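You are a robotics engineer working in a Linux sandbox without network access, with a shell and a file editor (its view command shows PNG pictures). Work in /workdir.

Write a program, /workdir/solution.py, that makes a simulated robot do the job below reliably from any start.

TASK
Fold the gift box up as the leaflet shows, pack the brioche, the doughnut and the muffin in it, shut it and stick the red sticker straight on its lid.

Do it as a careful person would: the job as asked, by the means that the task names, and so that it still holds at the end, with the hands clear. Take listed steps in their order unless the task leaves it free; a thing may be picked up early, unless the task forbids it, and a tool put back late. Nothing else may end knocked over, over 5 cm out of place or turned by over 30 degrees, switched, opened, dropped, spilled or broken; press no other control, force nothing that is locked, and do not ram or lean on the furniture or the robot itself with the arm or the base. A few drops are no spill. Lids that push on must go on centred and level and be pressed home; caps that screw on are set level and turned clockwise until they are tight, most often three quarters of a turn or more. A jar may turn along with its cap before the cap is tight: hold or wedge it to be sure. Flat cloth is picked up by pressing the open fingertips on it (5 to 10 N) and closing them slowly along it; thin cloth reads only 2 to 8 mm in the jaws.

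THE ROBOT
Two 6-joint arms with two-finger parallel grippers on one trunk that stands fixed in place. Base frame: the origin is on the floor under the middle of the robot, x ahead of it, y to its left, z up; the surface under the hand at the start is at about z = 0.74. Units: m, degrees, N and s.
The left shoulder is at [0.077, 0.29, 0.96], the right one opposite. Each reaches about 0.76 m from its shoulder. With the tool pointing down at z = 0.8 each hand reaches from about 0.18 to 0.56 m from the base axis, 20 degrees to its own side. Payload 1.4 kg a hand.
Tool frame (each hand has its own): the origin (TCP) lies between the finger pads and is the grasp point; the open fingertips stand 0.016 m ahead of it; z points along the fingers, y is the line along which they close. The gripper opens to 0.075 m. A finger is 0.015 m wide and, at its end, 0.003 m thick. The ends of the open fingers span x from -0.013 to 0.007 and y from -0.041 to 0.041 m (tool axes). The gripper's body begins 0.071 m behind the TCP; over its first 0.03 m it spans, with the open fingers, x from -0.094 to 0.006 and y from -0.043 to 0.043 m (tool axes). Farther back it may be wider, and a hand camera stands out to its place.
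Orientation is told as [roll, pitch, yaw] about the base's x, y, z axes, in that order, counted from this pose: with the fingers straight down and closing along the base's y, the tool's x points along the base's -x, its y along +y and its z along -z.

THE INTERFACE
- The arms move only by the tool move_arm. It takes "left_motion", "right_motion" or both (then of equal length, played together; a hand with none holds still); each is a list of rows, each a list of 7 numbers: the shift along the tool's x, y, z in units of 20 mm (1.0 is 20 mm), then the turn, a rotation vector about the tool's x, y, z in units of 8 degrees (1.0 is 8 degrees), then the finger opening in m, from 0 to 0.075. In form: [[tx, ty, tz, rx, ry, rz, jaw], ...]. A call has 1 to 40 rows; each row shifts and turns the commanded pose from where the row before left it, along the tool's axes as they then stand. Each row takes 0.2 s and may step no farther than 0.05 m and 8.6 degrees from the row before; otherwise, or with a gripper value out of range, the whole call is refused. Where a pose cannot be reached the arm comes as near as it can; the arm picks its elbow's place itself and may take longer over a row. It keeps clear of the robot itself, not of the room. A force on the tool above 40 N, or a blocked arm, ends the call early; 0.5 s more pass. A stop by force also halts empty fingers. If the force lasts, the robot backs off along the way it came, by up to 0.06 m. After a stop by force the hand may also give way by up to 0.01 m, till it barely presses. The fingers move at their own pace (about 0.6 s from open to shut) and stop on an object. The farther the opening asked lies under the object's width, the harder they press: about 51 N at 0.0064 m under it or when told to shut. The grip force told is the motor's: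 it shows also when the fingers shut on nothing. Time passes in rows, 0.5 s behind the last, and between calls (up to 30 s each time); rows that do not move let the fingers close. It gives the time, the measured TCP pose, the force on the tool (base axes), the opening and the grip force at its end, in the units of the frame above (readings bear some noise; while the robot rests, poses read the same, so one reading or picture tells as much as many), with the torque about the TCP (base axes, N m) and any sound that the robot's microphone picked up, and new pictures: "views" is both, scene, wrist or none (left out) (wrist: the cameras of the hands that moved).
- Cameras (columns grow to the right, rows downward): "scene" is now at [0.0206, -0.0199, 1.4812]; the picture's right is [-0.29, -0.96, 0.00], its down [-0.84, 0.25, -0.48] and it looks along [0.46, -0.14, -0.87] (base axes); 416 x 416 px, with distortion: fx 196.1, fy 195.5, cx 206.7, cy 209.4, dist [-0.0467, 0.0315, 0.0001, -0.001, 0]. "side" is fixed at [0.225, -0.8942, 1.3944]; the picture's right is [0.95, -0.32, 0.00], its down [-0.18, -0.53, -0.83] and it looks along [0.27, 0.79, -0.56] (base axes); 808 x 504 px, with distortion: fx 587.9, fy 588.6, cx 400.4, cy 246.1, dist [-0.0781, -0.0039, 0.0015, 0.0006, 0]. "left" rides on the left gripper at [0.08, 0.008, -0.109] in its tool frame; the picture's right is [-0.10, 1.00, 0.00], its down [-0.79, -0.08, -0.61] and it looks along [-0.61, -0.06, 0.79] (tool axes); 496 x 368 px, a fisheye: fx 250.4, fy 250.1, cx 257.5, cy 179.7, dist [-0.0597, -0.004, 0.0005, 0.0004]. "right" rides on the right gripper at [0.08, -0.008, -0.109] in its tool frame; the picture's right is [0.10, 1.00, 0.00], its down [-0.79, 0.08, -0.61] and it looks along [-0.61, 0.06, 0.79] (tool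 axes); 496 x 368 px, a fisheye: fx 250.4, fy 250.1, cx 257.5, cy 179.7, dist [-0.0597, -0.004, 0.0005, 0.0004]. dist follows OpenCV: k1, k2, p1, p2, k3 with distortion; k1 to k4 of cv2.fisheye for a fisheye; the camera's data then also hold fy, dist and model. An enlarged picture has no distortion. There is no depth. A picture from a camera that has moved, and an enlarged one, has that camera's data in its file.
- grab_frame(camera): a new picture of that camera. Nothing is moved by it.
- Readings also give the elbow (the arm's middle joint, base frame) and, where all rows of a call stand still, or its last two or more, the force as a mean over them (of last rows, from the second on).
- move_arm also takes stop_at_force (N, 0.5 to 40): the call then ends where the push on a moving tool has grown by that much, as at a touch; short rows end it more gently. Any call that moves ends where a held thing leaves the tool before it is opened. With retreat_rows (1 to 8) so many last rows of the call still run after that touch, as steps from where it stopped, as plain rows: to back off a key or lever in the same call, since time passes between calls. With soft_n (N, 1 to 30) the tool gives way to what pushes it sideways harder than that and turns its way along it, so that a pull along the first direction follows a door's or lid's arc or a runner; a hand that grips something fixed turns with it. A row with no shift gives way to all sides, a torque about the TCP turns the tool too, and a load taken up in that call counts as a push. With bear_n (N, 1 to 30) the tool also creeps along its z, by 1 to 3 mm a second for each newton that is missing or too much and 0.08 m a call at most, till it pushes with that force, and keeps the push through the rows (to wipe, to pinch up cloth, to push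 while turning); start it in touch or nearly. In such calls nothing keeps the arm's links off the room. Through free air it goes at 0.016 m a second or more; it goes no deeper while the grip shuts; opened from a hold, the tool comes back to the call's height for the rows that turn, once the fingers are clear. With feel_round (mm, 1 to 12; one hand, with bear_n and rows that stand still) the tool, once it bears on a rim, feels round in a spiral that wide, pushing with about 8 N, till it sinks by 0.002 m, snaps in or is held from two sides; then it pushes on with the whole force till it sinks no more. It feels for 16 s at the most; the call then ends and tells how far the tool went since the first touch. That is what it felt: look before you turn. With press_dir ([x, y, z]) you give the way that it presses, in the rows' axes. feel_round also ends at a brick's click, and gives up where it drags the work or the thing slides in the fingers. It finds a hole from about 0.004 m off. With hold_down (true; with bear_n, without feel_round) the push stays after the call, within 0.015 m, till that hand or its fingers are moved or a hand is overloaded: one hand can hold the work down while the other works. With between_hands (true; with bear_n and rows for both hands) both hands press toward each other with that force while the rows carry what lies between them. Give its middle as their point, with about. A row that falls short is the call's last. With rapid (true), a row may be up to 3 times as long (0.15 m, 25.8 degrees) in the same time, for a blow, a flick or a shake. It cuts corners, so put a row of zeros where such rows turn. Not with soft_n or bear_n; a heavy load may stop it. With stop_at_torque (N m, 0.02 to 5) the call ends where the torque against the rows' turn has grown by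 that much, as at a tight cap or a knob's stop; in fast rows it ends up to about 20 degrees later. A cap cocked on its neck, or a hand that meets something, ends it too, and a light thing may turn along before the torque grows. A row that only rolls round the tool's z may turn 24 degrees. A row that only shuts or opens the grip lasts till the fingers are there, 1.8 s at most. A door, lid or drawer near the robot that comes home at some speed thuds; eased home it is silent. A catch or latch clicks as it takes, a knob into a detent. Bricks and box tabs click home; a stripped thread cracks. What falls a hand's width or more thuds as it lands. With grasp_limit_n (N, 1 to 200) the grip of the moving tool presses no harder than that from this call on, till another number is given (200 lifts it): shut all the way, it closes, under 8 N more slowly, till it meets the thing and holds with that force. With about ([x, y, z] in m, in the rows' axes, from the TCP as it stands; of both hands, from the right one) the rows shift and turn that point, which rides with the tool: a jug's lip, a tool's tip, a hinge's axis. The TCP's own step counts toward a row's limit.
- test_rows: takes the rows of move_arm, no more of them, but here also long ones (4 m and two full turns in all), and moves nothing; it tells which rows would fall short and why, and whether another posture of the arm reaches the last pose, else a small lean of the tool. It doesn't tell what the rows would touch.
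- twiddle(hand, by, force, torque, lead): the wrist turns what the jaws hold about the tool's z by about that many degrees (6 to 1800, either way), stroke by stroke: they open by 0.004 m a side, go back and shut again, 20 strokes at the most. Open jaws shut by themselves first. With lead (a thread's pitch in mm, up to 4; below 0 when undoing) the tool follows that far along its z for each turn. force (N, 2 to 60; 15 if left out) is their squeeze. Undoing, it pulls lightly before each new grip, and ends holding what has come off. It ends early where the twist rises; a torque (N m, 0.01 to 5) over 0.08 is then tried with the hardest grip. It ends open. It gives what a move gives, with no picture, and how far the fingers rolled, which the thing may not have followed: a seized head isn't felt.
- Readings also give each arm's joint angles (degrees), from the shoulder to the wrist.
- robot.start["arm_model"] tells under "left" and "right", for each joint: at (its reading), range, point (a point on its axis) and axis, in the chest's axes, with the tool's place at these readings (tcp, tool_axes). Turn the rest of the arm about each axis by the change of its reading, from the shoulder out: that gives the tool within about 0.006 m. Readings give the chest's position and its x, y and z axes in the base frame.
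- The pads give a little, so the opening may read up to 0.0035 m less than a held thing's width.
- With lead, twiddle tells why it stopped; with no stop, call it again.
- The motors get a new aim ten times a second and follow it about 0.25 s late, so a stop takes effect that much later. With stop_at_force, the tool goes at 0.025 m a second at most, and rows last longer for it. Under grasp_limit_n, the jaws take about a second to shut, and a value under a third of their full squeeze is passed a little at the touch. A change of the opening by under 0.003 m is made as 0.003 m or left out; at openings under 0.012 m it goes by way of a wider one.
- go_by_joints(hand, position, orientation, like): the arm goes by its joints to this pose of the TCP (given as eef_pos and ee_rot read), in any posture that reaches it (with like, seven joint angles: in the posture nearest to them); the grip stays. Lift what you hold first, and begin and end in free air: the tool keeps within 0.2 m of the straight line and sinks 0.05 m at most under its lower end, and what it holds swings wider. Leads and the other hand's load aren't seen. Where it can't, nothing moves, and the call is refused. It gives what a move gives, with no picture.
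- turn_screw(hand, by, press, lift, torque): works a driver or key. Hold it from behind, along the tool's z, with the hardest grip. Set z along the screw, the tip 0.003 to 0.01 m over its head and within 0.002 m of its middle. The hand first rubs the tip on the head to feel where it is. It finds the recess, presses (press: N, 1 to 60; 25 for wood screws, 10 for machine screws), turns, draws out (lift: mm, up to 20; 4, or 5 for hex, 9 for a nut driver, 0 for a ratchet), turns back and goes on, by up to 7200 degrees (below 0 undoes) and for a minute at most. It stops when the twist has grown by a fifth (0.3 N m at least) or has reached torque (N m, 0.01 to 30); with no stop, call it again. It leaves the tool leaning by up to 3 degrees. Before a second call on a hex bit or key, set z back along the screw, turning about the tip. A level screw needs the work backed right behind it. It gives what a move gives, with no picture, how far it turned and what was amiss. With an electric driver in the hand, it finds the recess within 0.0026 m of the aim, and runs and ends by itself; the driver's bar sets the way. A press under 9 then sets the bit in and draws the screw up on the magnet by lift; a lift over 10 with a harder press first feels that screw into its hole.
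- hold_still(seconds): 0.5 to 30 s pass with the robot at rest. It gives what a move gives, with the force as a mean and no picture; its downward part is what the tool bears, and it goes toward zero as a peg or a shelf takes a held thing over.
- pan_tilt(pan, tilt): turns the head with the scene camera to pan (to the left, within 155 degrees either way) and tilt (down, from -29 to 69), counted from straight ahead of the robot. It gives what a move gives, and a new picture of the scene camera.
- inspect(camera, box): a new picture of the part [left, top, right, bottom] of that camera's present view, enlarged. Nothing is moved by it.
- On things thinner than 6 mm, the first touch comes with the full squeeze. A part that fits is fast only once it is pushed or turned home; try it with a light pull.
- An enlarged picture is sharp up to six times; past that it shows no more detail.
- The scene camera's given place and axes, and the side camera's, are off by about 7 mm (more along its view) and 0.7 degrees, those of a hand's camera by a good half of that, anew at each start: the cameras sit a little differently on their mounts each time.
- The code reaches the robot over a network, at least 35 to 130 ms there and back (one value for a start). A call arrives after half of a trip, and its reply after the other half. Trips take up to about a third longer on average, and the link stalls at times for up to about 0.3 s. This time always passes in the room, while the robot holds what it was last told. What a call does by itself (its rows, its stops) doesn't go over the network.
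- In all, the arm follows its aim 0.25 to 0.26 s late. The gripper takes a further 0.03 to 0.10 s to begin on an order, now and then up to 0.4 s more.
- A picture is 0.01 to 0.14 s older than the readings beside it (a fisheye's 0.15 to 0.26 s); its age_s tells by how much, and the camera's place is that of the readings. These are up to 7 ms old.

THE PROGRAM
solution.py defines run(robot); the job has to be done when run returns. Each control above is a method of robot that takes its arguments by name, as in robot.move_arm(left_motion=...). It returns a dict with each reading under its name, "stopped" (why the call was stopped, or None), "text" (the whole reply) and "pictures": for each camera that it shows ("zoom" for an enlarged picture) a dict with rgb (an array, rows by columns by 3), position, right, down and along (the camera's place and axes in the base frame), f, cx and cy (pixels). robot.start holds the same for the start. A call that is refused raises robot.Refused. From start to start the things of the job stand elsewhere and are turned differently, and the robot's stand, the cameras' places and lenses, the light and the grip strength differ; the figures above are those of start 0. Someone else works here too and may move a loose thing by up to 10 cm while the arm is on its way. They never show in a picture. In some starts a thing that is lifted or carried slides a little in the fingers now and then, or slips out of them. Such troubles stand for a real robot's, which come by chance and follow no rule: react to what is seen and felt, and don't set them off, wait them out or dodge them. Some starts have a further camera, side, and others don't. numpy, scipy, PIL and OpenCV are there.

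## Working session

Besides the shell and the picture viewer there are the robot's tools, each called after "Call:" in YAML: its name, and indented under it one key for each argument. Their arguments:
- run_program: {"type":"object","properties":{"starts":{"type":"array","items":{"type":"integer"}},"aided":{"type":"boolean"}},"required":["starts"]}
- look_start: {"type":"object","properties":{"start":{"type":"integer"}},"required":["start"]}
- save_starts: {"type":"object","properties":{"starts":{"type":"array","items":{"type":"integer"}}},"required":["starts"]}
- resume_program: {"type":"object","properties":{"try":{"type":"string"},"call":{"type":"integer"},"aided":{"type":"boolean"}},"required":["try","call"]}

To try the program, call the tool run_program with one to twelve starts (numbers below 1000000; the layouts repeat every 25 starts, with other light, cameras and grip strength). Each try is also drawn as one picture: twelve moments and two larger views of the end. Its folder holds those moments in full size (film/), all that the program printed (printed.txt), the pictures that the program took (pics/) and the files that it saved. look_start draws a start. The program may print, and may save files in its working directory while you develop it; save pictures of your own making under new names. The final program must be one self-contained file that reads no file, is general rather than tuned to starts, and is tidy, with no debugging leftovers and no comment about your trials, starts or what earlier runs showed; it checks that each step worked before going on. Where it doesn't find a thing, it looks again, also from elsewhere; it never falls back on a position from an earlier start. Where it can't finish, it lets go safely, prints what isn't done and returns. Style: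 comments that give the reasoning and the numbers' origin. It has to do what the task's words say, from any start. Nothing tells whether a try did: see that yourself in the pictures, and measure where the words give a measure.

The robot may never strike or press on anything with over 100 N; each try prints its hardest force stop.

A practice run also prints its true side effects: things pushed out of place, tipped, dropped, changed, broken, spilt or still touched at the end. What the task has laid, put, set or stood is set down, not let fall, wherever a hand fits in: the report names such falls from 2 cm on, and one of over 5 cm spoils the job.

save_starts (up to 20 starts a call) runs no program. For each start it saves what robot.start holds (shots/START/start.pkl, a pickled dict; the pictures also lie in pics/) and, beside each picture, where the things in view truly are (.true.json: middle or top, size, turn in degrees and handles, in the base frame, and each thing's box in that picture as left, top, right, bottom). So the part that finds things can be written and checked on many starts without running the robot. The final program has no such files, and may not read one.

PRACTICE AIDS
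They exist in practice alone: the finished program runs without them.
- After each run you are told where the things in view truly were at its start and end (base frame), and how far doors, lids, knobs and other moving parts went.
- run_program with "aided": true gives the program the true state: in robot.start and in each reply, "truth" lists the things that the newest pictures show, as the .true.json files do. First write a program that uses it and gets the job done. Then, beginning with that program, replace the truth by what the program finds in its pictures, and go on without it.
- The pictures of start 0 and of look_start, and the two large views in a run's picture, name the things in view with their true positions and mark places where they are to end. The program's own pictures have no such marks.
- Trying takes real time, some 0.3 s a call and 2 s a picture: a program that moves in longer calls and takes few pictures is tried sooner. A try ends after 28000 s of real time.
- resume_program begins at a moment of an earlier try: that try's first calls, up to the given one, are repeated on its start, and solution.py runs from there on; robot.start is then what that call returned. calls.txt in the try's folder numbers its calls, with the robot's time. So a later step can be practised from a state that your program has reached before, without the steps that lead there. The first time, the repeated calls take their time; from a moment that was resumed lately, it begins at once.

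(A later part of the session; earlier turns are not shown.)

View /workdir/dev/m.png

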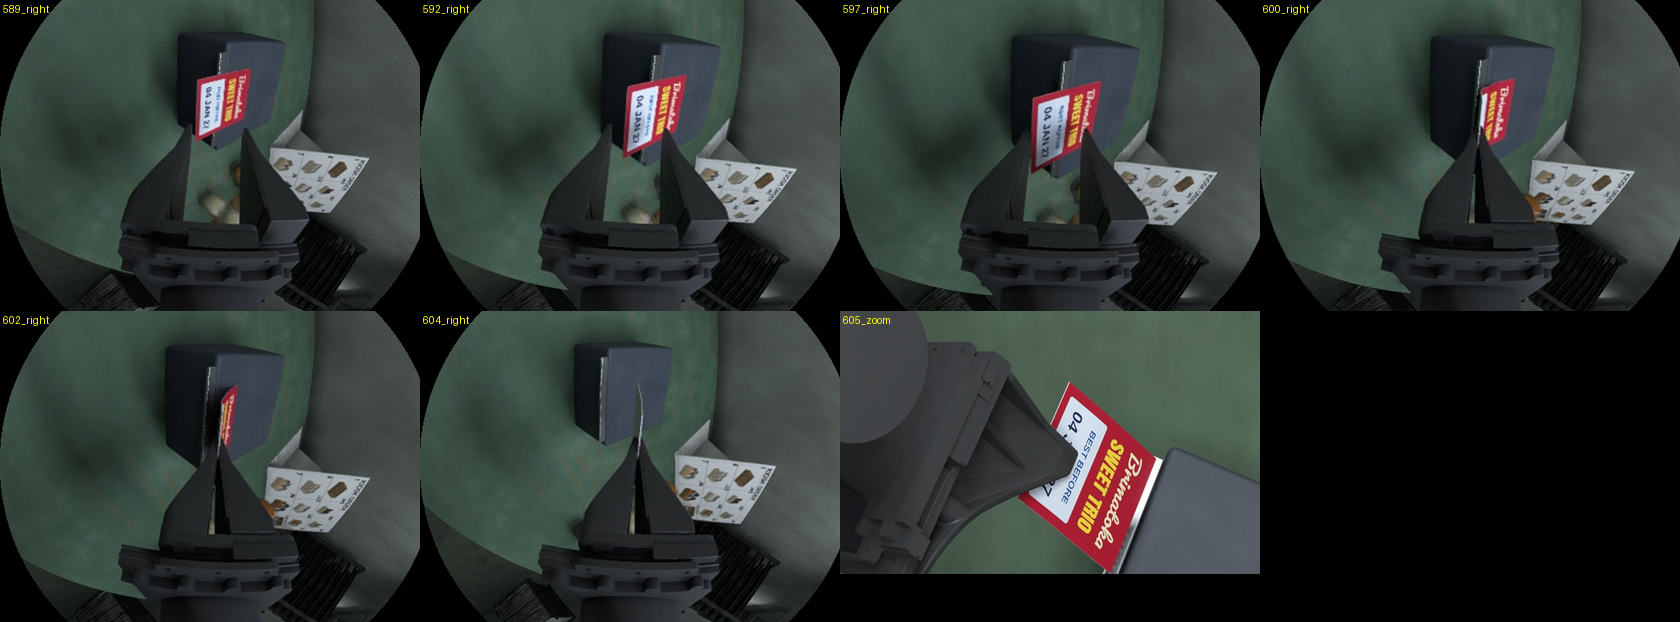

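```bash
cd /workdir; ls; wc -l src/* dev/aid.py; cat dev/mk.sh dev/lg.sh dev/lg2.sh dev/ck.py; cat src/a_geometry.py
```

```text
__pycache__
dev
mock
pics
runs
shots
solution.py
src
start0
  235 src/a_geometry.py
  248 src/b_vision.py
  223 src/c_hand.py
   42 src/c_station.py
  198 src/d_fold.py
  176 src/d_sides.py
  168 src/d_top.py
   41 src/d_vignette.py
  130 src/e_job.py
   90 dev/aid.py
 1551 total
#!/bin/bash
cd /workdir; cat src/[a-z]_*.py dev/aid.py "$@" > solution.py; python3 -m py_compile solution.py
#!/bin/bash
cd /workdir; d=$(ls -d runs/* | tail -${1:-1} | head -1); echo $d; cut -c1-${2:-200} $d/log.txt
#!/bin/bash
/workdir/dev/lg.sh ${1:-1} 400 | sed -E 's/(fe|be|inner|outer|top)[LR]=(8[4-9]|9[0-5]) ?//g; s/tab\[[^]]*\] ?//g' | cut -c1-${2:-170}
import sys,pickle,glob
sys.path.insert(0,'/workdir')
exec(''.join(open(f).read() for f in sorted(glob.glob('/workdir/src/[a-z]_*.py'))))
np.set_printoptions(precision=1,suppress=True,linewidth=200)
def ck(run,n): return pickle.load(open(glob.glob(f'/workdir/runs/{run}*/ck_{n}.pkl')[0],'rb'))
import re

import cv2
import numpy as np
from scipy.spatial import cKDTree
from scipy.spatial.transform import Rotation

TABLE = 0.74
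U, V, W = np.eye(3)


class Trouble(Exception):
    """A step did not go as it should; the caller looks again and retries, or gives up."""


# ---------------------------------------------------------------- geometry

def vec(*values):
    return np.array(values, float)


def unit(v):
    v = np.asarray(v, float)
    return v / np.linalg.norm(v, axis=-1, keepdims=True)


def sin(degrees):
    return np.sin(np.radians(degrees))


def cos(degrees):
    return np.cos(np.radians(degrees))


def turn(rotvec):
    return Rotation.from_rotvec(rotvec).as_matrix()


def rotvec(R):
    return Rotation.from_matrix(R).as_rotvec()


def rot(axis, degrees):
    return turn(unit(axis) * np.radians(degrees))


def heading(R):
    return np.degrees(np.arctan2(R[1, 0], R[0, 0]))


def wrap(degrees):
    return (degrees + 180) % 360 - 180


def tool(body, jaws):
    """Tool axes for a hand whose body lies in one direction and whose jaws close along another."""
    z = -unit(body)
    y = unit(jaws - z * np.dot(jaws, z))
    return np.stack([np.cross(y, z), y, z], 1)


# ---------------------------------------------------------------- the arms

# Lengths and ranges are those of robot.start["arm_model"]; side is +1 for left, -1 for right.
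UPPER_ARM, FOREARM, WRIST, ELBOW_KINK = 0.264, 0.2522, 0.074, 13.76
TCP_FROM_WRIST = vec(0.044, 0, 0.1663)
# The elbow counts as at its end 10 degrees before the arm is straight.
JOINT_RANGE = np.array([[-148, 173], [-88, 118], [24, 175], [-88, 88], [2, 178], [-118, 118]])
# N m per radian: the torque that is read, over the lag of each joint behind its command.
JOINT_STIFFNESS = vec(80, 80, 80, 10, 10, 10)


def joints(side, p, R):
    """Joint angles for TCP poses, nan where they are too far away."""
    x, y, z = R[..., 0], R[..., 1], R[..., 2]
    at = p - R @ TCP_FROM_WRIST - vec(0.06, 0.3 * side, 0.96)
    swing = np.arctan2(at[..., 1], at[..., 0])
    c, s = np.cos(swing), np.sin(swing)
    dip = np.arctan2(-z[..., 2], z[..., 0] * c + z[..., 1] * s)
    out = np.hypot(at[..., 0], at[..., 1]) - 0.02 - WRIST * np.cos(dip)
    up = at[..., 2] + WRIST * np.sin(dip)
    d = np.hypot(out, up)
    with np.errstate(invalid="ignore"):
        lift = np.arccos((UPPER_ARM**2 + d**2 - FOREARM**2) / (2 * UPPER_ARM * d))
        bend = np.arccos((d**2 - UPPER_ARM**2 - FOREARM**2) / (2 * UPPER_ARM * FOREARM))
        sideways = np.arcsin(z[..., 1] * c - z[..., 0] * s)
    shoulder = np.arctan2(out, up) - lift
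    elbow = bend + np.radians(ELBOW_KINK)
    axis = np.stack([np.sin(dip) * c, np.sin(dip) * s, np.cos(dip)], -1)
    roll = np.arctan2(np.sum(axis * y, -1), -np.sum(axis * x, -1))
    return np.degrees(np.stack([-side * swing, shoulder, elbow, dip - shoulder - elbow + np.pi / 2,
                                np.pi / 2 + side * sideways, -side * roll], -1))


def forward(side, q):
    """TCP positions, tool axes, and the places of elbow and wrist joints, for joint angles."""
    q1, q2, q3, q4, q5, q6 = np.moveaxis(np.asarray(q, float)[..., None], -2, 0)
    out = cos(q1) * U - side * sin(q1) * V
    across = np.cross(W, out)
    elbow = vec(0.06, 0.3 * side, 0.96) + (0.02 + UPPER_ARM * sin(q2)) * out + UPPER_ARM * cos(q2) * W
    slope, dip = q2 + q3 - ELBOW_KINK, q2 + q3 + q4 - 90
    knuckle = elbow + FOREARM * (sin(slope) * out + cos(slope) * W)
    ahead = cos(dip) * out - sin(dip) * W
    wrist = knuckle + WRIST * ahead
    z = sin(q5) * ahead - side * cos(q5) * across
    back = -sin(dip) * out - cos(dip) * W
    x = cos(q6) * back - side * sin(q6) * np.cross(z, back)
    R = np.stack([x, np.cross(z, x), z], -1)
    return wrist + R @ TCP_FROM_WRIST, R, (elbow, knuckle, wrist, back)


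def jacobian(side, q):
    """Shift and turn of the TCP for a radian of each joint."""
    p, R, _ = forward(side, q[..., None, :] + np.vstack([np.zeros(6), np.degrees(1e-5) * np.eye(6)]))
    spin = np.cross(R[..., :1, :, :], R[..., 1:, :, :], axis=-2).sum(-1) / 2
    return np.swapaxes(np.concatenate([p[..., 1:, :] - p[..., :1, :], spin], -1), -1, -2) / 1e-5


def wind_up(side, q, wrench):
    """How many degrees the command has to lead the soft joints for the hand to exert a wrench."""
    return np.degrees(np.einsum("...ij,...i->...j", jacobian(side, q), wrench) / JOINT_STIFFNESS)


def joint_margin(q):
    margin = np.minimum(q - JOINT_RANGE[:, 0], JOINT_RANGE[:, 1] - q).min(-1)
    return np.nan_to_num(margin, nan=-99)


def hand_balls(jaw):
    """Balls (x, y, z, radius in the tool's axes) that cover fingers, body, motor and camera."""
    finger = [(1, 2, 11, 5), (-3, 3, 0, 8), (-8, 4, -16, 12), (-8, 6, -40, 14), (-34, 6, -36, 14),
              (-58, 8, -48, 14), (-82, 8, -56, 14), (-8, 8, -62, 14)]
    balls = [(x, k * (jaw * 500 + y), z, r) for x, y, z, r in finger for k in (-1, 1)]
    balls += [(x, y, -86, 19) for x in (-10, -44, -78) for y in (-27, 0, 27)]
    balls += [(-44, 0, z, 34) for z in (-115, -140, -166)]
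    balls += [(20, 0, -124, 14), (50, 0, -123, 12), (90, 0, -120, 22)]
    return np.array(balls) / 1000


def arm_balls(side, q, jaw):
    """Centres and radii of balls that cover the hand and the arm from the elbow on."""
    p, R, (elbow, knuckle, wrist, back) = forward(side, q)
    hand = hand_balls(jaw)
    centres = p[..., None, :] + np.einsum("...ij,nj->...ni", R, hand[:, :3])
    # The fifth joint's motor stands 95 mm out from the wrist.
    links = [wrist - 0.032 * back, wrist - 0.066 * back, knuckle + (wrist - knuckle) / 2]
    links += [knuckle + (elbow - knuckle) * k for k in np.linspace(0, 1, 6)]
    return np.concatenate([centres, np.stack(links, -2)], -2), np.r_[hand[:, 3], 0.036, 0.036, [0.04] * 7]


# ---------------------------------------------------------------- the blank

def blank_panels():
    """Each panel's parent, hinge and outline, in mm on the flat blank: u runs from the middle of
    the base towards the lid, v to the left. The outlines were measured in enlarged pictures."""
    def whole(half):
        return half + [(u, -v) for u, v in half[::-1]]

    panels = {
        "base": (None, None, whole([(-52, 115.7), (52, 115.7)])),
        "front": ("base", (0, -52), whole([(-52, 113.9), (-108.2, 113.9), (-108.2, 10.8),
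                                           (-102.8, 9.5), (-99, 5.6), (-97.3, 0.5)])),
        "back": ("base", (0, 52), whole([(52, 113.9), (107.8, 113.9)])),
        "lid": ("back", (0, 107.8), whole([(107.8, 108), (209.3, 108)])),
        "tuck": ("lid", (0, 209.3), whole([(209.3, 103.6), (239.2, 103.6), (245.8, 102.1),
                                           (253.3, 97.5), (258.4, 89.8), (260.2, 81)]))}
    ear = [(54.5, 113.5), (54.5, 158.7), (58, 162), (91, 162), (105, 137), (106.5, 113.5)]
    wing = [(110.3, 107.7), (111.3, 116.3), (114.5, 123.3), (120, 131), (130.5, 141),
            (140.2, 148.2), (153.5, 155.8), (187.8, 155.8), (205.3, 107.7)]
    for side, s in SIDE_NAME.items():
        for name, parent, hinge, outline in (
                ("front_ear", "front", 113.5, [(-u, v) for u, v in ear]),
                ("back_ear", "back", 113.5, ear),
                ("outer", "base", 115.7, [(-53, 115.7), (-53, 171.8), (53, 171.8), (53, 115.7)]),
                ("top", "outer" + s, 171.8, [(-50, 171.8), (-49.8, 176.4), (49.8, 176.4), (50, 171.8)]),
                ("inner", "top" + s, 176.4, [(-49.8, 176.4), (-47, 231.8), (47, 231.8), (49.8, 176.4)]),
                ("wing", "lid", 107.7, wing)):
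            panels[name + s] = (parent, (1, side * hinge), [(u, side * v) for u, v in outline])
    return panels


SIDE_NAME = {1: "_left", -1: "_right"}
PANELS = blank_panels()
HINGES = list(PANELS)[1:]


def panel_mask(outline):
    """The panel on a grid of half millimetres, 275 mm each way from the middle of the base."""
    mask = np.zeros((1100, 1100), np.uint8)
    cv2.fillPoly(mask, [np.round((np.array(outline)[:, ::-1] + 275) * 2).astype(np.int32)], 1)
    return mask.astype(bool)


MASKS = {name: panel_mask(outline) for name, (_, _, outline) in PANELS.items()}
SURFACE = {name: (np.argwhere(mask[::12, ::12, None]) * 6 - vec(275, 275, 0)) / 1000
           for name, mask in MASKS.items()}


def panel_frames(angles):
    """For each panel, the turn and shift that take it from the flat blank to the folded box."""
    frames = {"base": (np.eye(3), vec(0, 0, 0.00075))}
    for name in HINGES:
        parent, (axis, at), _ = PANELS[name]
        angle = angles.get(name, 0) * np.sign(at)
        R = np.eye(3)
        R[axis, axis] = R[2, 2] = cos(angle)
        R[2, axis], R[axis, 2] = sin(angle), -sin(angle)
        pivot = np.eye(3)[axis] * at / 1000
        parent_R, parent_t = frames[parent]
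        frames[name] = (parent_R @ R, parent_t + parent_R @ (pivot - R @ pivot))
    return frames


class Box:
    """Where the box stands (R, p) and how far each hinge is folded."""

    def __init__(self, R, p, angles=()):
        self.R, self.p = R, p
        self.angles = {**dict.fromkeys(HINGES, 0.0), **dict(angles)}

    def world(self, mm):
        return self.p + np.asarray(mm) @ self.R.T / 1000

    def local(self, p):
        return (p - self.p) @ self.R * 1000

    def on(self, panel, u, v, lift=0, **angles):
        """Where a point of the flat blank is now, in mm in the box's axes."""
        R, t = panel_frames({**self.angles, **angles})[panel]
        return R @ vec(u, v, lift) + t * 1000

    def surface(self):
        frames = panel_frames(self.angles)
        points = np.vstack([SURFACE[name] @ R.T + t for name, (R, t) in frames.items()])
        return self.world(points * 1000)
```

```bash
cd /workdir; cat src/b_vision.py src/c_hand.py
```

```text
# ---------------------------------------------------------------- pictures

class View:
    """A picture and its camera; the columns of R are the picture's right, down and line of sight."""

    def __init__(self, picture):
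        self.data, self.rgb = picture, picture["rgb"]
        self.p = vec(*picture["position"])
        self.R = np.stack([picture["right"], picture["down"], picture["along"]], 1).astype(float)
        self.focal = vec(picture["f"], picture.get("fy", picture["f"]))
        self.centre = vec(picture["cx"], picture["cy"])

    def move(self, R, t):
        self.p, self.R = R @ self.p + t, R @ self.R
        return self

    def project(self, points):
        d = (points - self.p) @ self.R
        flat, k = d[..., :2] / np.maximum(d[..., 2:], 1e-3), self.data.get("dist")
        if k is not None:
            r = np.linalg.norm(flat, axis=-1, keepdims=True) + 1e-9
            if self.data["model"] == "fisheye":
                angle = np.arctan(r)
                flat = flat * angle * np.polyval([*k[::-1], 1], angle**2) / r
            else:
                # The two tangential terms are under half a pixel and are left out.
                flat = flat * np.polyval([k[4], k[1], k[0], 1], r**2)
        return flat * self.focal + self.centre

    def rays(self, pixels):
        """Directions through pixels of an enlarged picture, which has no distortion."""
        flat = (np.asarray(pixels, float) - self.centre) / self.focal
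        return unit(np.concatenate([flat, np.ones_like(flat[..., :1])], -1) @ self.R.T)

    def on_level(self, pixels, z):
        rays = self.rays(pixels)
        return self.p + rays * (z - self.p[2]) / rays[..., 2:]

    def colours(self, points, image):
        pixels = self.project(points).astype(np.float32).reshape(len(points), -1, 2)
        found = cv2.remap(image, pixels[..., 0], pixels[..., 1], cv2.INTER_LINEAR)
        return found.reshape(points.shape[:-1] + image.shape[2:])


def is_pink(rgb):
    """Pink has more red than green, and, unlike wood or pastry, about as much blue as green."""
    r, g, b = np.moveaxis(rgb.astype(np.float32), -1, 0)
    tone = (r - g) / (r + g + 20)
    return (tone > 0.045) & (tone < 0.33) & (b > 0.82 * g)


def outline_samples():
    """Points every 4 mm along all panels' outlines: owner, place, direction and outward normal."""
    rows = []
    for owner, (_, _, outline) in enumerate(PANELS.values()):
        corners = np.c_[outline, np.zeros(len(outline))] / 1000
        following = np.roll(corners, -1, 0)
        up = unit(np.cross(corners, following).sum(0))
        for a, b in zip(corners, following):
            count = int(np.linalg.norm(b - a) / 0.004 + 0.3)
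            rows += [(owner, a + (b - a) * (k + 0.5) / count, unit(b - a), np.cross(unit(b - a), up))
                     for k in range(count)]
    return [np.array(column) for column in zip(*rows)]


def carried_by(hinge):
    """Which panels move when this hinge turns."""
    def hangs_on(name):
        return name is not None and (name == hinge or hangs_on(PANELS[name][0]))
    return np.array([hangs_on(name) for name in PANELS])


OWNER, EDGE_AT, EDGE_ALONG, EDGE_OUT = outline_samples()
CARRIED = {hinge: carried_by(hinge) for hinge in HINGES}


def placed_frames(box):
    frames = panel_frames(box.angles).values()
    return np.array([box.R @ R for R, _ in frames]), np.array([box.p + box.R @ t for _, t in frames])


def first_panel(frames, eye, rays):
    """The panel that each ray meets first, or -1."""
    nearest, who = np.full(len(rays), np.inf), np.full(len(rays), -1)
    for index, (R, t, mask) in enumerate(zip(*frames, MASKS.values())):
        origin, d = (eye - t) @ R, rays @ R
        along = -origin[2] / np.where(np.abs(d[:, 2]) < 1e-9, 1e-9, d[:, 2])
        cell = np.clip(np.round((origin[:2] + along[:, None] * d[:, :2]) * 2000 + 550), 0, 1099).astype(int)
        hit = mask[cell[:, 0], cell[:, 1]] & (along > 0) & (along < nearest)
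        nearest[hit], who[hit] = along[hit], index
    return who


def hidden(eye, points, balls):
    """Whether one of the balls lies between the eye and each point."""
    centres, radii = balls
    rays, offsets = unit(points - eye), centres - eye
    along = rays @ offsets.T
    miss = np.sum(offsets**2, 1) - along**2
    return ((miss < radii**2) & (along > 0.05) & (along < np.linalg.norm(points - eye, axis=1)[:, None])).any(1)


class Edges:
    """The box's edges that a camera should see, and how the picture changes across each."""

    def __init__(self, view, box, balls, reach, only=None):
        Rs, ts = frames = placed_frames(box)
        index = np.arange(len(OWNER)) if only is None else np.flatnonzero(only[OWNER])
        R = Rs[OWNER[index]]
        points = np.einsum("nij,nj->ni", R, EDGE_AT[index]) + ts[OWNER[index]]
        sight = unit(points - view.p)
        across = unit(np.cross(sight, np.einsum("nij,nj->ni", R, EDGE_ALONG[index])) + 1e-12)
        facing = np.einsum("nij,nj,ni->n", R, EDGE_OUT[index], across)
        across *= np.sign(facing)[:, None]
        behind = first_panel(frames, view.p, points + 0.003 * across - view.p)
        seen = first_panel(frames, view.p, points - 0.0012 * across - view.p) == OWNER[index]
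        # Two panels that lie nearly parallel are lit alike and show no edge between them.
        seen &= (behind < 0) | (np.abs(np.sum(Rs[behind][:, :, 2] * R[:, :, 2], 1)) < 0.97)
        pixel = view.project(points)
        seen &= (pixel > 4).all(1) & (pixel < np.array(view.rgb.shape[1::-1]) - 4).all(1)
        seen &= (np.abs(facing) > 0.15) & ~hidden(view.p, points, balls)
        self.index, self.points, self.across = index[seen], points[seen], across[seen]
        self.outline = behind[seen] < 0
        # The card is 1.5 mm thick, so its outline stands out from its middle plane.
        self.proud = 0.00075 * np.abs(np.sum(R[seen][:, :, 2] * self.across, 1))
        self.offsets = np.linspace(-1, 1, 61) * (reach + 0.004)
        self.strength = np.zeros((seen.sum(), 61))
        if seen.any():
            self.measure(view, reach)

    def measure(self, view, reach):
        if not hasattr(view, "smooth"):
            view.smooth = cv2.GaussianBlur(view.rgb.astype(np.float32), (0, 0), 0.8)
        line = self.points[:, None] + (self.proud[:, None] + self.offsets)[..., None] * self.across[:, None]
        rgb = view.colours(line, view.smooth)
        pixel = np.median(np.linalg.norm(self.points - view.p, axis=1)) / view.focal[0]
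        gap = int(np.clip(np.ceil(max(0.001, 1.8 * pixel) / (self.offsets[1] - self.offsets[0])), 1, 12))
        inside, outside = rgb[:, :-2 * gap], rgb[:, 2 * gap:]
        red = (inside[..., 0] - inside[..., 1]) - (outside[..., 0] - outside[..., 1])
        against_room = np.where(is_pink(outside), 0, np.maximum(red, 0) / (inside[..., 0] + 10))
        shade = np.abs(np.log((inside.sum(-1) + 10) / (outside.sum(-1) + 10)))
        against_card = np.where(is_pink(outside), np.maximum(shade - 0.02, 0), 0)
        step = np.where(self.outline[:, None], against_room, against_card) * is_pink(inside)
        self.strength[:, gap:-gap] = step
        self.strength[:, np.abs(self.offsets) > reach + 0.002] = 0
        self.gap = gap

    def found(self, reach):
        """How far out each edge was found, and how much that is to be trusted."""
        best = (np.sqrt(self.strength) * np.exp(-0.5 * (self.offsets / reach)**2)).argmax(1)[:, None]
        window = np.clip(best + np.arange(-2 * self.gap, 2 * self.gap + 1), 0, 60)
        strength = np.take_along_axis(self.strength, window, 1)
        weight = np.maximum(strength - 0.5 * strength.max(1, keepdims=True), 0)
        offset = (weight * self.offsets[window]).sum(1) / (weight.sum(1) + 1e-9)
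        return offset, np.minimum(strength.max(1) / 0.08, 1)


def fit_box(view, box, balls, pivot, doubt, hinges, reaches=(0.014, 0.008, 0.004, 0.0025, 0.0025)):
    """Fits the box to a picture. doubt is the covariance of its shift and turn about the pivot;
    hinges gives the spread of each angle in degrees. Returns the box, the shift and turn, the
    covariance of all that was fitted, and the share of the edges that were found in place."""
    names = list(hinges)
    prior = np.zeros((6 + len(names),) * 2)
    prior[:6, :6] = np.linalg.inv(doubt)
    prior[6:, 6:] = np.diag(1 / np.radians([hinges[name] for name in names])**2)
    x, fitted = np.zeros(len(prior)), box
    for reach in reaches:
        edges = Edges(view, fitted, balls, reach)
        if len(edges.index) < 12:
            return box, np.zeros(6), np.linalg.inv(prior), 0
        offset, trust = edges.found(reach)
        target = edges.points + offset[:, None] * edges.across
        owner = OWNER[edges.index]
        for _ in range(4):
            Rs, ts = placed_frames(fitted)
            points = np.einsum("nij,nj->ni", Rs[owner], EDGE_AT[edges.index]) + ts[owner]
            miss = np.sum((points - target) * edges.across, 1)
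            columns = [edges.across, np.cross(points - pivot, edges.across)]
            for name in names:
                k, (axis, at) = list(PANELS).index(name), PANELS[name][1]
                spin = Rs[k] @ np.cross(np.eye(3)[axis], W) * np.sign(at)
                motion = np.cross(spin, points - ts[k] - Rs[k][:, axis] * at / 1000)
                columns.append((np.sum(motion * edges.across, 1) * CARRIED[name][owner])[:, None])
            J = np.hstack(columns)
            # Neighbouring samples share their errors, hence 1.5 mm each though an edge is found to 0.3 mm.
            weight = trust / (1 + (miss / max(0.0008, reach / 4))**2) / 0.0015**2
            information = prior + J.T @ (J * weight[:, None])
            x -= np.linalg.solve(information, J.T @ (weight * miss) + prior @ x)
            angles = {name: box.angles[name] + np.degrees(change) for name, change in zip(names, x[6:])}
            fitted = Box(turn(x[3:6]) @ box.R, pivot + x[:3] + turn(x[3:6]) @ (box.p - pivot), {**box.angles, **angles})
    share = np.mean(((trust > 0.3) & (np.abs(miss) < 0.0015))[edges.outline]) if edges.outline.any() else 0
    return fitted, x[:6], np.linalg.inv(information), share


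def scan_hinge(view, box, balls, name, angles):
    """The angle at which the edges that hang on this hinge match the picture best."""
    def score(angle):
        edges = Edges(view, Box(box.R, box.p, {**box.angles, name: angle}), balls, 0.002, CARRIED[name])
        return np.sum(np.minimum(edges.strength.max(1) / 0.08, 1) - 0.4)
    return max(angles, key=score)


def redness(rgb):
    """About 0.6 on the sticker, 0.2 to 0.35 on the pink card, and 0 on whatever is white or grey."""
    r, g, b = np.moveaxis(rgb.astype(np.float32), -1, 0)
    return (r - np.maximum(g, b)) / (r + 15)


def sticker_outline():
    """Points every 2.5 mm round the sticker, 70 by 60 mm, and the direction of the edge at each."""
    corners = np.array([(-35, -30, 0), (35, -30, 0), (35, 30, 0), (-35, 30, 0)], float)
    rows = [(a + (b - a) * k, unit(b - a)) for a, b in zip(corners, np.roll(corners, -1, 0))
            for k in np.linspace(0.06, 0.94, 24)]
    return [np.array(column) for column in zip(*rows)]


def fit_sticker(view, frame, balls, shift, degrees):
    """Fits the flat sticker to a picture, given how far it may be shifted and turned about each of
    its axes. Returns its frame, and the share of its edges in view that were found in place."""
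    at, along = sticker_outline()
    red = cv2.GaussianBlur(redness(view.rgb), (0, 0), 0.7)
    prior = np.diag(1 / np.r_[np.multiply(shift, np.ones(3)), np.radians(degrees) * np.ones(3)]**2)
    x, fitted = np.zeros(6), frame
    for reach in (0.016, 0.01, 0.006, 0.003):
        points = fitted.world(at)
        across = unit(np.cross(points - view.p, along @ fitted.R.T))
        across *= np.sign(np.sum(across * (points - fitted.p), 1))[:, None]
        offsets = np.arange(-reach - 0.001, reach + 0.0011, 0.00025)
        line = view.colours(points[:, None] + offsets[:, None] * across[:, None], red)
        drop = np.where(line[:, :-8] > 0.38, np.maximum(line[:, :-8] - line[:, 8:] - 0.08, 0), 0)
        # The print makes edges too, so the outermost one counts.
        last = drop.shape[1] - 1 - np.argmax(drop[:, ::-1] > 0.03, 1)
        drop *= np.abs(np.arange(drop.shape[1]) - last[:, None] + 4) <= 5
        seen = ~hidden(view.p, points, balls)
        found = seen & (drop.max(1) > 0.03)
        if found.sum() < 15:
            return frame, 0
        target = points + across * (drop @ offsets[4:-4] / (drop.sum(1) + 1e-9))[:, None]
        for _ in range(5):
            points = fitted.world(at)
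            miss = np.sum((points - target) * across, 1)
            J = np.hstack([across @ frame.R, np.cross(points - fitted.p, across) @ frame.R])
            weight = found / (1 + (miss / (reach / 4))**2) / 0.001**2
            x -= np.linalg.solve(prior + J.T @ (J * weight[:, None]), J.T @ (weight * miss) + prior @ x)
            fitted = Box(frame.R @ turn(x[3:]), frame.p + frame.R @ x[:3])
    return fitted, np.mean((found & (np.abs(miss) < 0.001))[seen])


# ---------------------------------------------------------------- moving a hand

class Aim:
    """A true pose of the TCP, the opening, and the force and torque that the hand is to exert."""

    def __init__(self, p, R, jaw, wrench=np.zeros(6)):
        self.p, self.R, self.jaw, self.wrench = p, R, jaw, wrench

    def moved(self, shift):
        return Aim(self.p + shift, self.R, self.jaw)

    def backed(self, distance):
        return self.moved(-distance * self.R[:, 2])

    def pushing(self, force):
        return Aim(self.p, self.R, self.jaw, np.r_[force, 0, 0, 0])

    def carried(self, box, moved_box):
        """The same hold on a box that has moved."""
        R = moved_box.R @ box.R.T
        return Aim(moved_box.p + R @ (self.p - box.p), R @ self.R, self.jaw)

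    def opened(self, jaw):
        return Aim(self.p, self.R, jaw, self.wrench)


def fingertip(jaw, finger):
    """The end of the +y or -y finger's inner face (0: midway), in the tool's axes."""
    return vec(0.001, finger * jaw / 2, 0.016)


def aim(box, tip, R, jaw, finger=0, push=(0, 0, 0), at=None):
    """The aim that puts a fingertip at tip and pushes there (or at another point). Places and the
    opening are in mm, the push in N, all in the box's axes."""
    R, force = box.R @ R, box.R @ np.asarray(push, float)
    p = box.world(tip) - R @ fingertip(jaw / 1000, finger)
    lever = box.world(tip if at is None else at) - p
    return Aim(p, R, jaw / 1000, np.r_[force, np.cross(lever, force)])


def between(p0, R0, p1, R1, step, degrees):
    """Evenly spaced poses from the first (left out) to the second."""
    swing = rotvec(R0.T @ R1)
    count = int(max(np.linalg.norm(p1 - p0) / step, np.degrees(np.linalg.norm(swing)) / degrees)) + 1
    return [(p0 + (p1 - p0) * k, R0 @ turn(swing * k)) for k in np.arange(1, count + 1) / count]


class Hand:
    """One arm. It makes up for the soft joints and for the gap between reading and truth."""

    def __init__(self, job, side):
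        self.job, self.side = job, side
        self.name = SIDE_NAME[side][1:]
        self.command = self.reading()
        self.jaw = float(np.clip(self.width(), 0, 0.075))
        self.limit = 200
        self.lag = np.zeros(6)
        # What the camera has shown of the reading's error: six joint offsets, then a shift and turn.
        self.error = np.zeros(12)
        self.doubt = np.diag(np.r_[[0.02] * 6, [0.006] * 3, [0.012] * 3]**2)
        self.mount = np.eye(3), np.zeros(3)
        self.goal = Aim(*self.pose(), self.jaw)

    def value(self, key):
        return self.job.state[f"{self.name}_{key}"]

    def reading(self):
        R = Rotation.from_euler("xyz", self.value("ee_rot"), degrees=True).as_matrix()
        return vec(*self.value("eef_pos")), R @ np.diag([-1, 1, -1])

    def q(self):
        return np.delete(self.value("joint angles"), 2)

    def width(self):
        return self.value("gripper_width")

    def force(self):
        return vec(*self.value("contact_force"))

    def error_map(self, q):
        return np.hstack([jacobian(self.side, q), np.eye(6)])

    def pose(self):
        p, R = self.reading()
        twist = self.error_map(self.q()) @ self.error
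        return p + twist[:3], turn(twist[3:]) @ R

    def tip(self, finger=0):
        """Where a fingertip is, in mm in the box's axes."""
        p, R = self.pose()
        return self.job.box.local(p + R @ fingertip(self.width(), finger))

    def joints_for(self, goal):
        """The joint readings at which the tool is truly at the goal."""
        q = joints(self.side, goal.p, goal.R)
        for _ in range(2):
            if np.isnan(q).any():
                break
            twist = self.error_map(q) @ self.error
            q = joints(self.side, goal.p - twist[:3], turn(-twist[3:]) @ goal.R)
        if joint_margin(q) < -8:
            raise Trouble(f"the {self.name} hand cannot reach")
        return q

    def command_for(self, goal):
        q = self.joints_for(goal)
        return self.within_range(q + wind_up(self.side, q, goal.wrench) + self.lag)

    def within_range(self, q):
        return forward(self.side, np.clip(q, JOINT_RANGE[:, 0] + [1, 1, -6, 1, 1, 1], JOINT_RANGE[:, 1] - 1))[:2]

    def rows_to(self, goal, step, degrees):
        """The rows from the present command to a goal, in a straight line as far as the joints allow."""
        poses = [self.command]
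        for pose in between(*self.command, *self.command_for(goal), step, degrees):
            q = joints(self.side, *pose)
            poses += between(*poses[-1], *(self.within_range(q) if -50 < joint_margin(q) < 1 else pose), 0.049, 8.5)
        openings = np.linspace(self.jaw, goal.jaw, len(poses))[1:]
        self.command, self.jaw, self.goal = poses[-1], goal.jaw, goal
        return [[*(p1 - p) @ R / 0.02, *np.degrees(rotvec(R.T @ R1)) / 8, opening]
                for (p, R), (p1, R1), opening in zip(poses, poses[1:], openings)]

    def move(self, *goals, **manner):
        self.job.move({self: goals}, **manner)

    def restart(self):
        """After a call that ended early, the next rows count from where the hand is."""
        self.command, self.lag = self.reading(), np.zeros(6)
        self.goal = Aim(*self.pose(), self.jaw)

    def grip(self, jaw, limit=200):
        """Moves the fingers alone and waits for them; the opening is in mm."""
        goal, self.limit, self.jaw = self.goal.opened(jaw / 1000), limit, jaw / 1000
        if self.job.send({self: [[0] * 6 + [self.jaw]]}) is not None:
            self.move(goal)
        self.goal = goal
        return self.width() * 1000

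    def catch_up(self, held=(), most=1.5):
        """Adds to the coming commands what friction or a load keeps the joints from doing, up to
        so many degrees. What lies along a held direction is left alone. Returns the miss."""
        p, R = self.pose()
        miss = self.goal.p - p
        for direction in held:
            miss = miss - direction * (direction @ miss)
        change = np.linalg.solve(jacobian(self.side, self.q()), np.r_[miss, rotvec(self.goal.R @ R.T)])
        self.lag = np.clip(self.lag + np.degrees(change), -most, most)
        return np.linalg.norm(miss)

    def settle(self, held=(), most=1.5, tolerance=0.0015, rounds=3):
        for _ in range(rounds):
            if self.catch_up(held, most) < tolerance:
                break
            self.move(self.goal)

    def travel(self, goal):
        """Goes by the joints to a goal in free air, by a detour where something is in the way."""
        self.lag = np.zeros(6)
        start, end = joints(self.side, *self.pose()), joints(self.side, goal.p, goal.R)
        if joint_margin(end) < -8:
            raise Trouble(f"the {self.name} hand cannot reach")
        start = self.q() if np.isnan(start).any() else start
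        room, jaw = self.job.room(self), max(self.jaw, goal.jaw)

        def path(*stops):
            legs = []
            for a, b in zip(stops, stops[1:]):
                legs.append(np.linspace(a, b, int(np.abs(b - a).max() / 4) + 2)[1:])
            return np.vstack(legs)

        def risk(q):
            # Whatever is nearer than 25 mm counts, the more the nearer.
            return np.sum(np.maximum(0.025 - room.clearance(self.side, q, jaw), 0)**2) * 1e4

        def via(q, shift):
            p, R, _ = forward(self.side, q)
            return joints(self.side, p + shift, R)

        best = path(start, end)
        cost = risk(best) + 0.05 * len(best)
        if risk(best) > 0.3:
            shifts = [vec(x, self.side * y, z) for x in (0, -0.07) for y in (0, 0.08) for z in (0, 0.05, 0.11)]
            starts, ends = [[v for v in (via(q, s) for s in shifts) if joint_margin(v) > -5] for q in (start, end)]
            for a in starts:
                for b in ends:
                    detour = path(start, a, b, end)
                    if 0.05 * len(detour) < cost and (total := risk(detour) + 0.05 * len(detour)) < cost:
                        best, cost = detour, total
        # Rows are thinned out to the longest that the robot takes, with some reserve.
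        goals, last = [], self.pose()
        for p, R in zip(*forward(self.side, best)[:2]):
            if np.linalg.norm(p - last[0]) > 0.025 or np.linalg.norm(rotvec(last[1].T @ R)) > 0.07:
                goals.append(Aim(p, R, goal.jaw))
                last = p, R
        self.move(*goals, goal, step=0.048, degrees=8.4)


def plate_gap(points):
    """The robot keeps its hands off the plate under its shoulders: x < 0.167, z from 0.78 to 0.86."""
    outside = np.abs(points - vec(0, 0, 0.821)) - vec(0.167, 0.435, 0.041)
    return np.linalg.norm(np.maximum(outside, 0), axis=-1)


class Room:
    """What a hand must keep clear of: the table, the robot's own plate, and points on things."""

    def __init__(self, points, balls=None):
        self.tree, self.balls = cKDTree(points), balls

    def clearance(self, side, q, jaw, table=True):
        centres, radii = arm_balls(side, q, jaw)
        centres = np.nan_to_num(centres)
        gap = self.tree.query(centres, distance_upper_bound=0.08)[0]
        if table:
            gap = np.minimum(gap, centres[..., 2] - TABLE)
        gap = np.minimum(gap, plate_gap(centres))
        if self.balls is not None:
            others, sizes = self.balls
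            apart = np.linalg.norm(centres[..., None, :] - others, axis=-1) - sizes
            gap = np.minimum(gap, apart.min(-1))
        return (gap - radii).min(-1)
```

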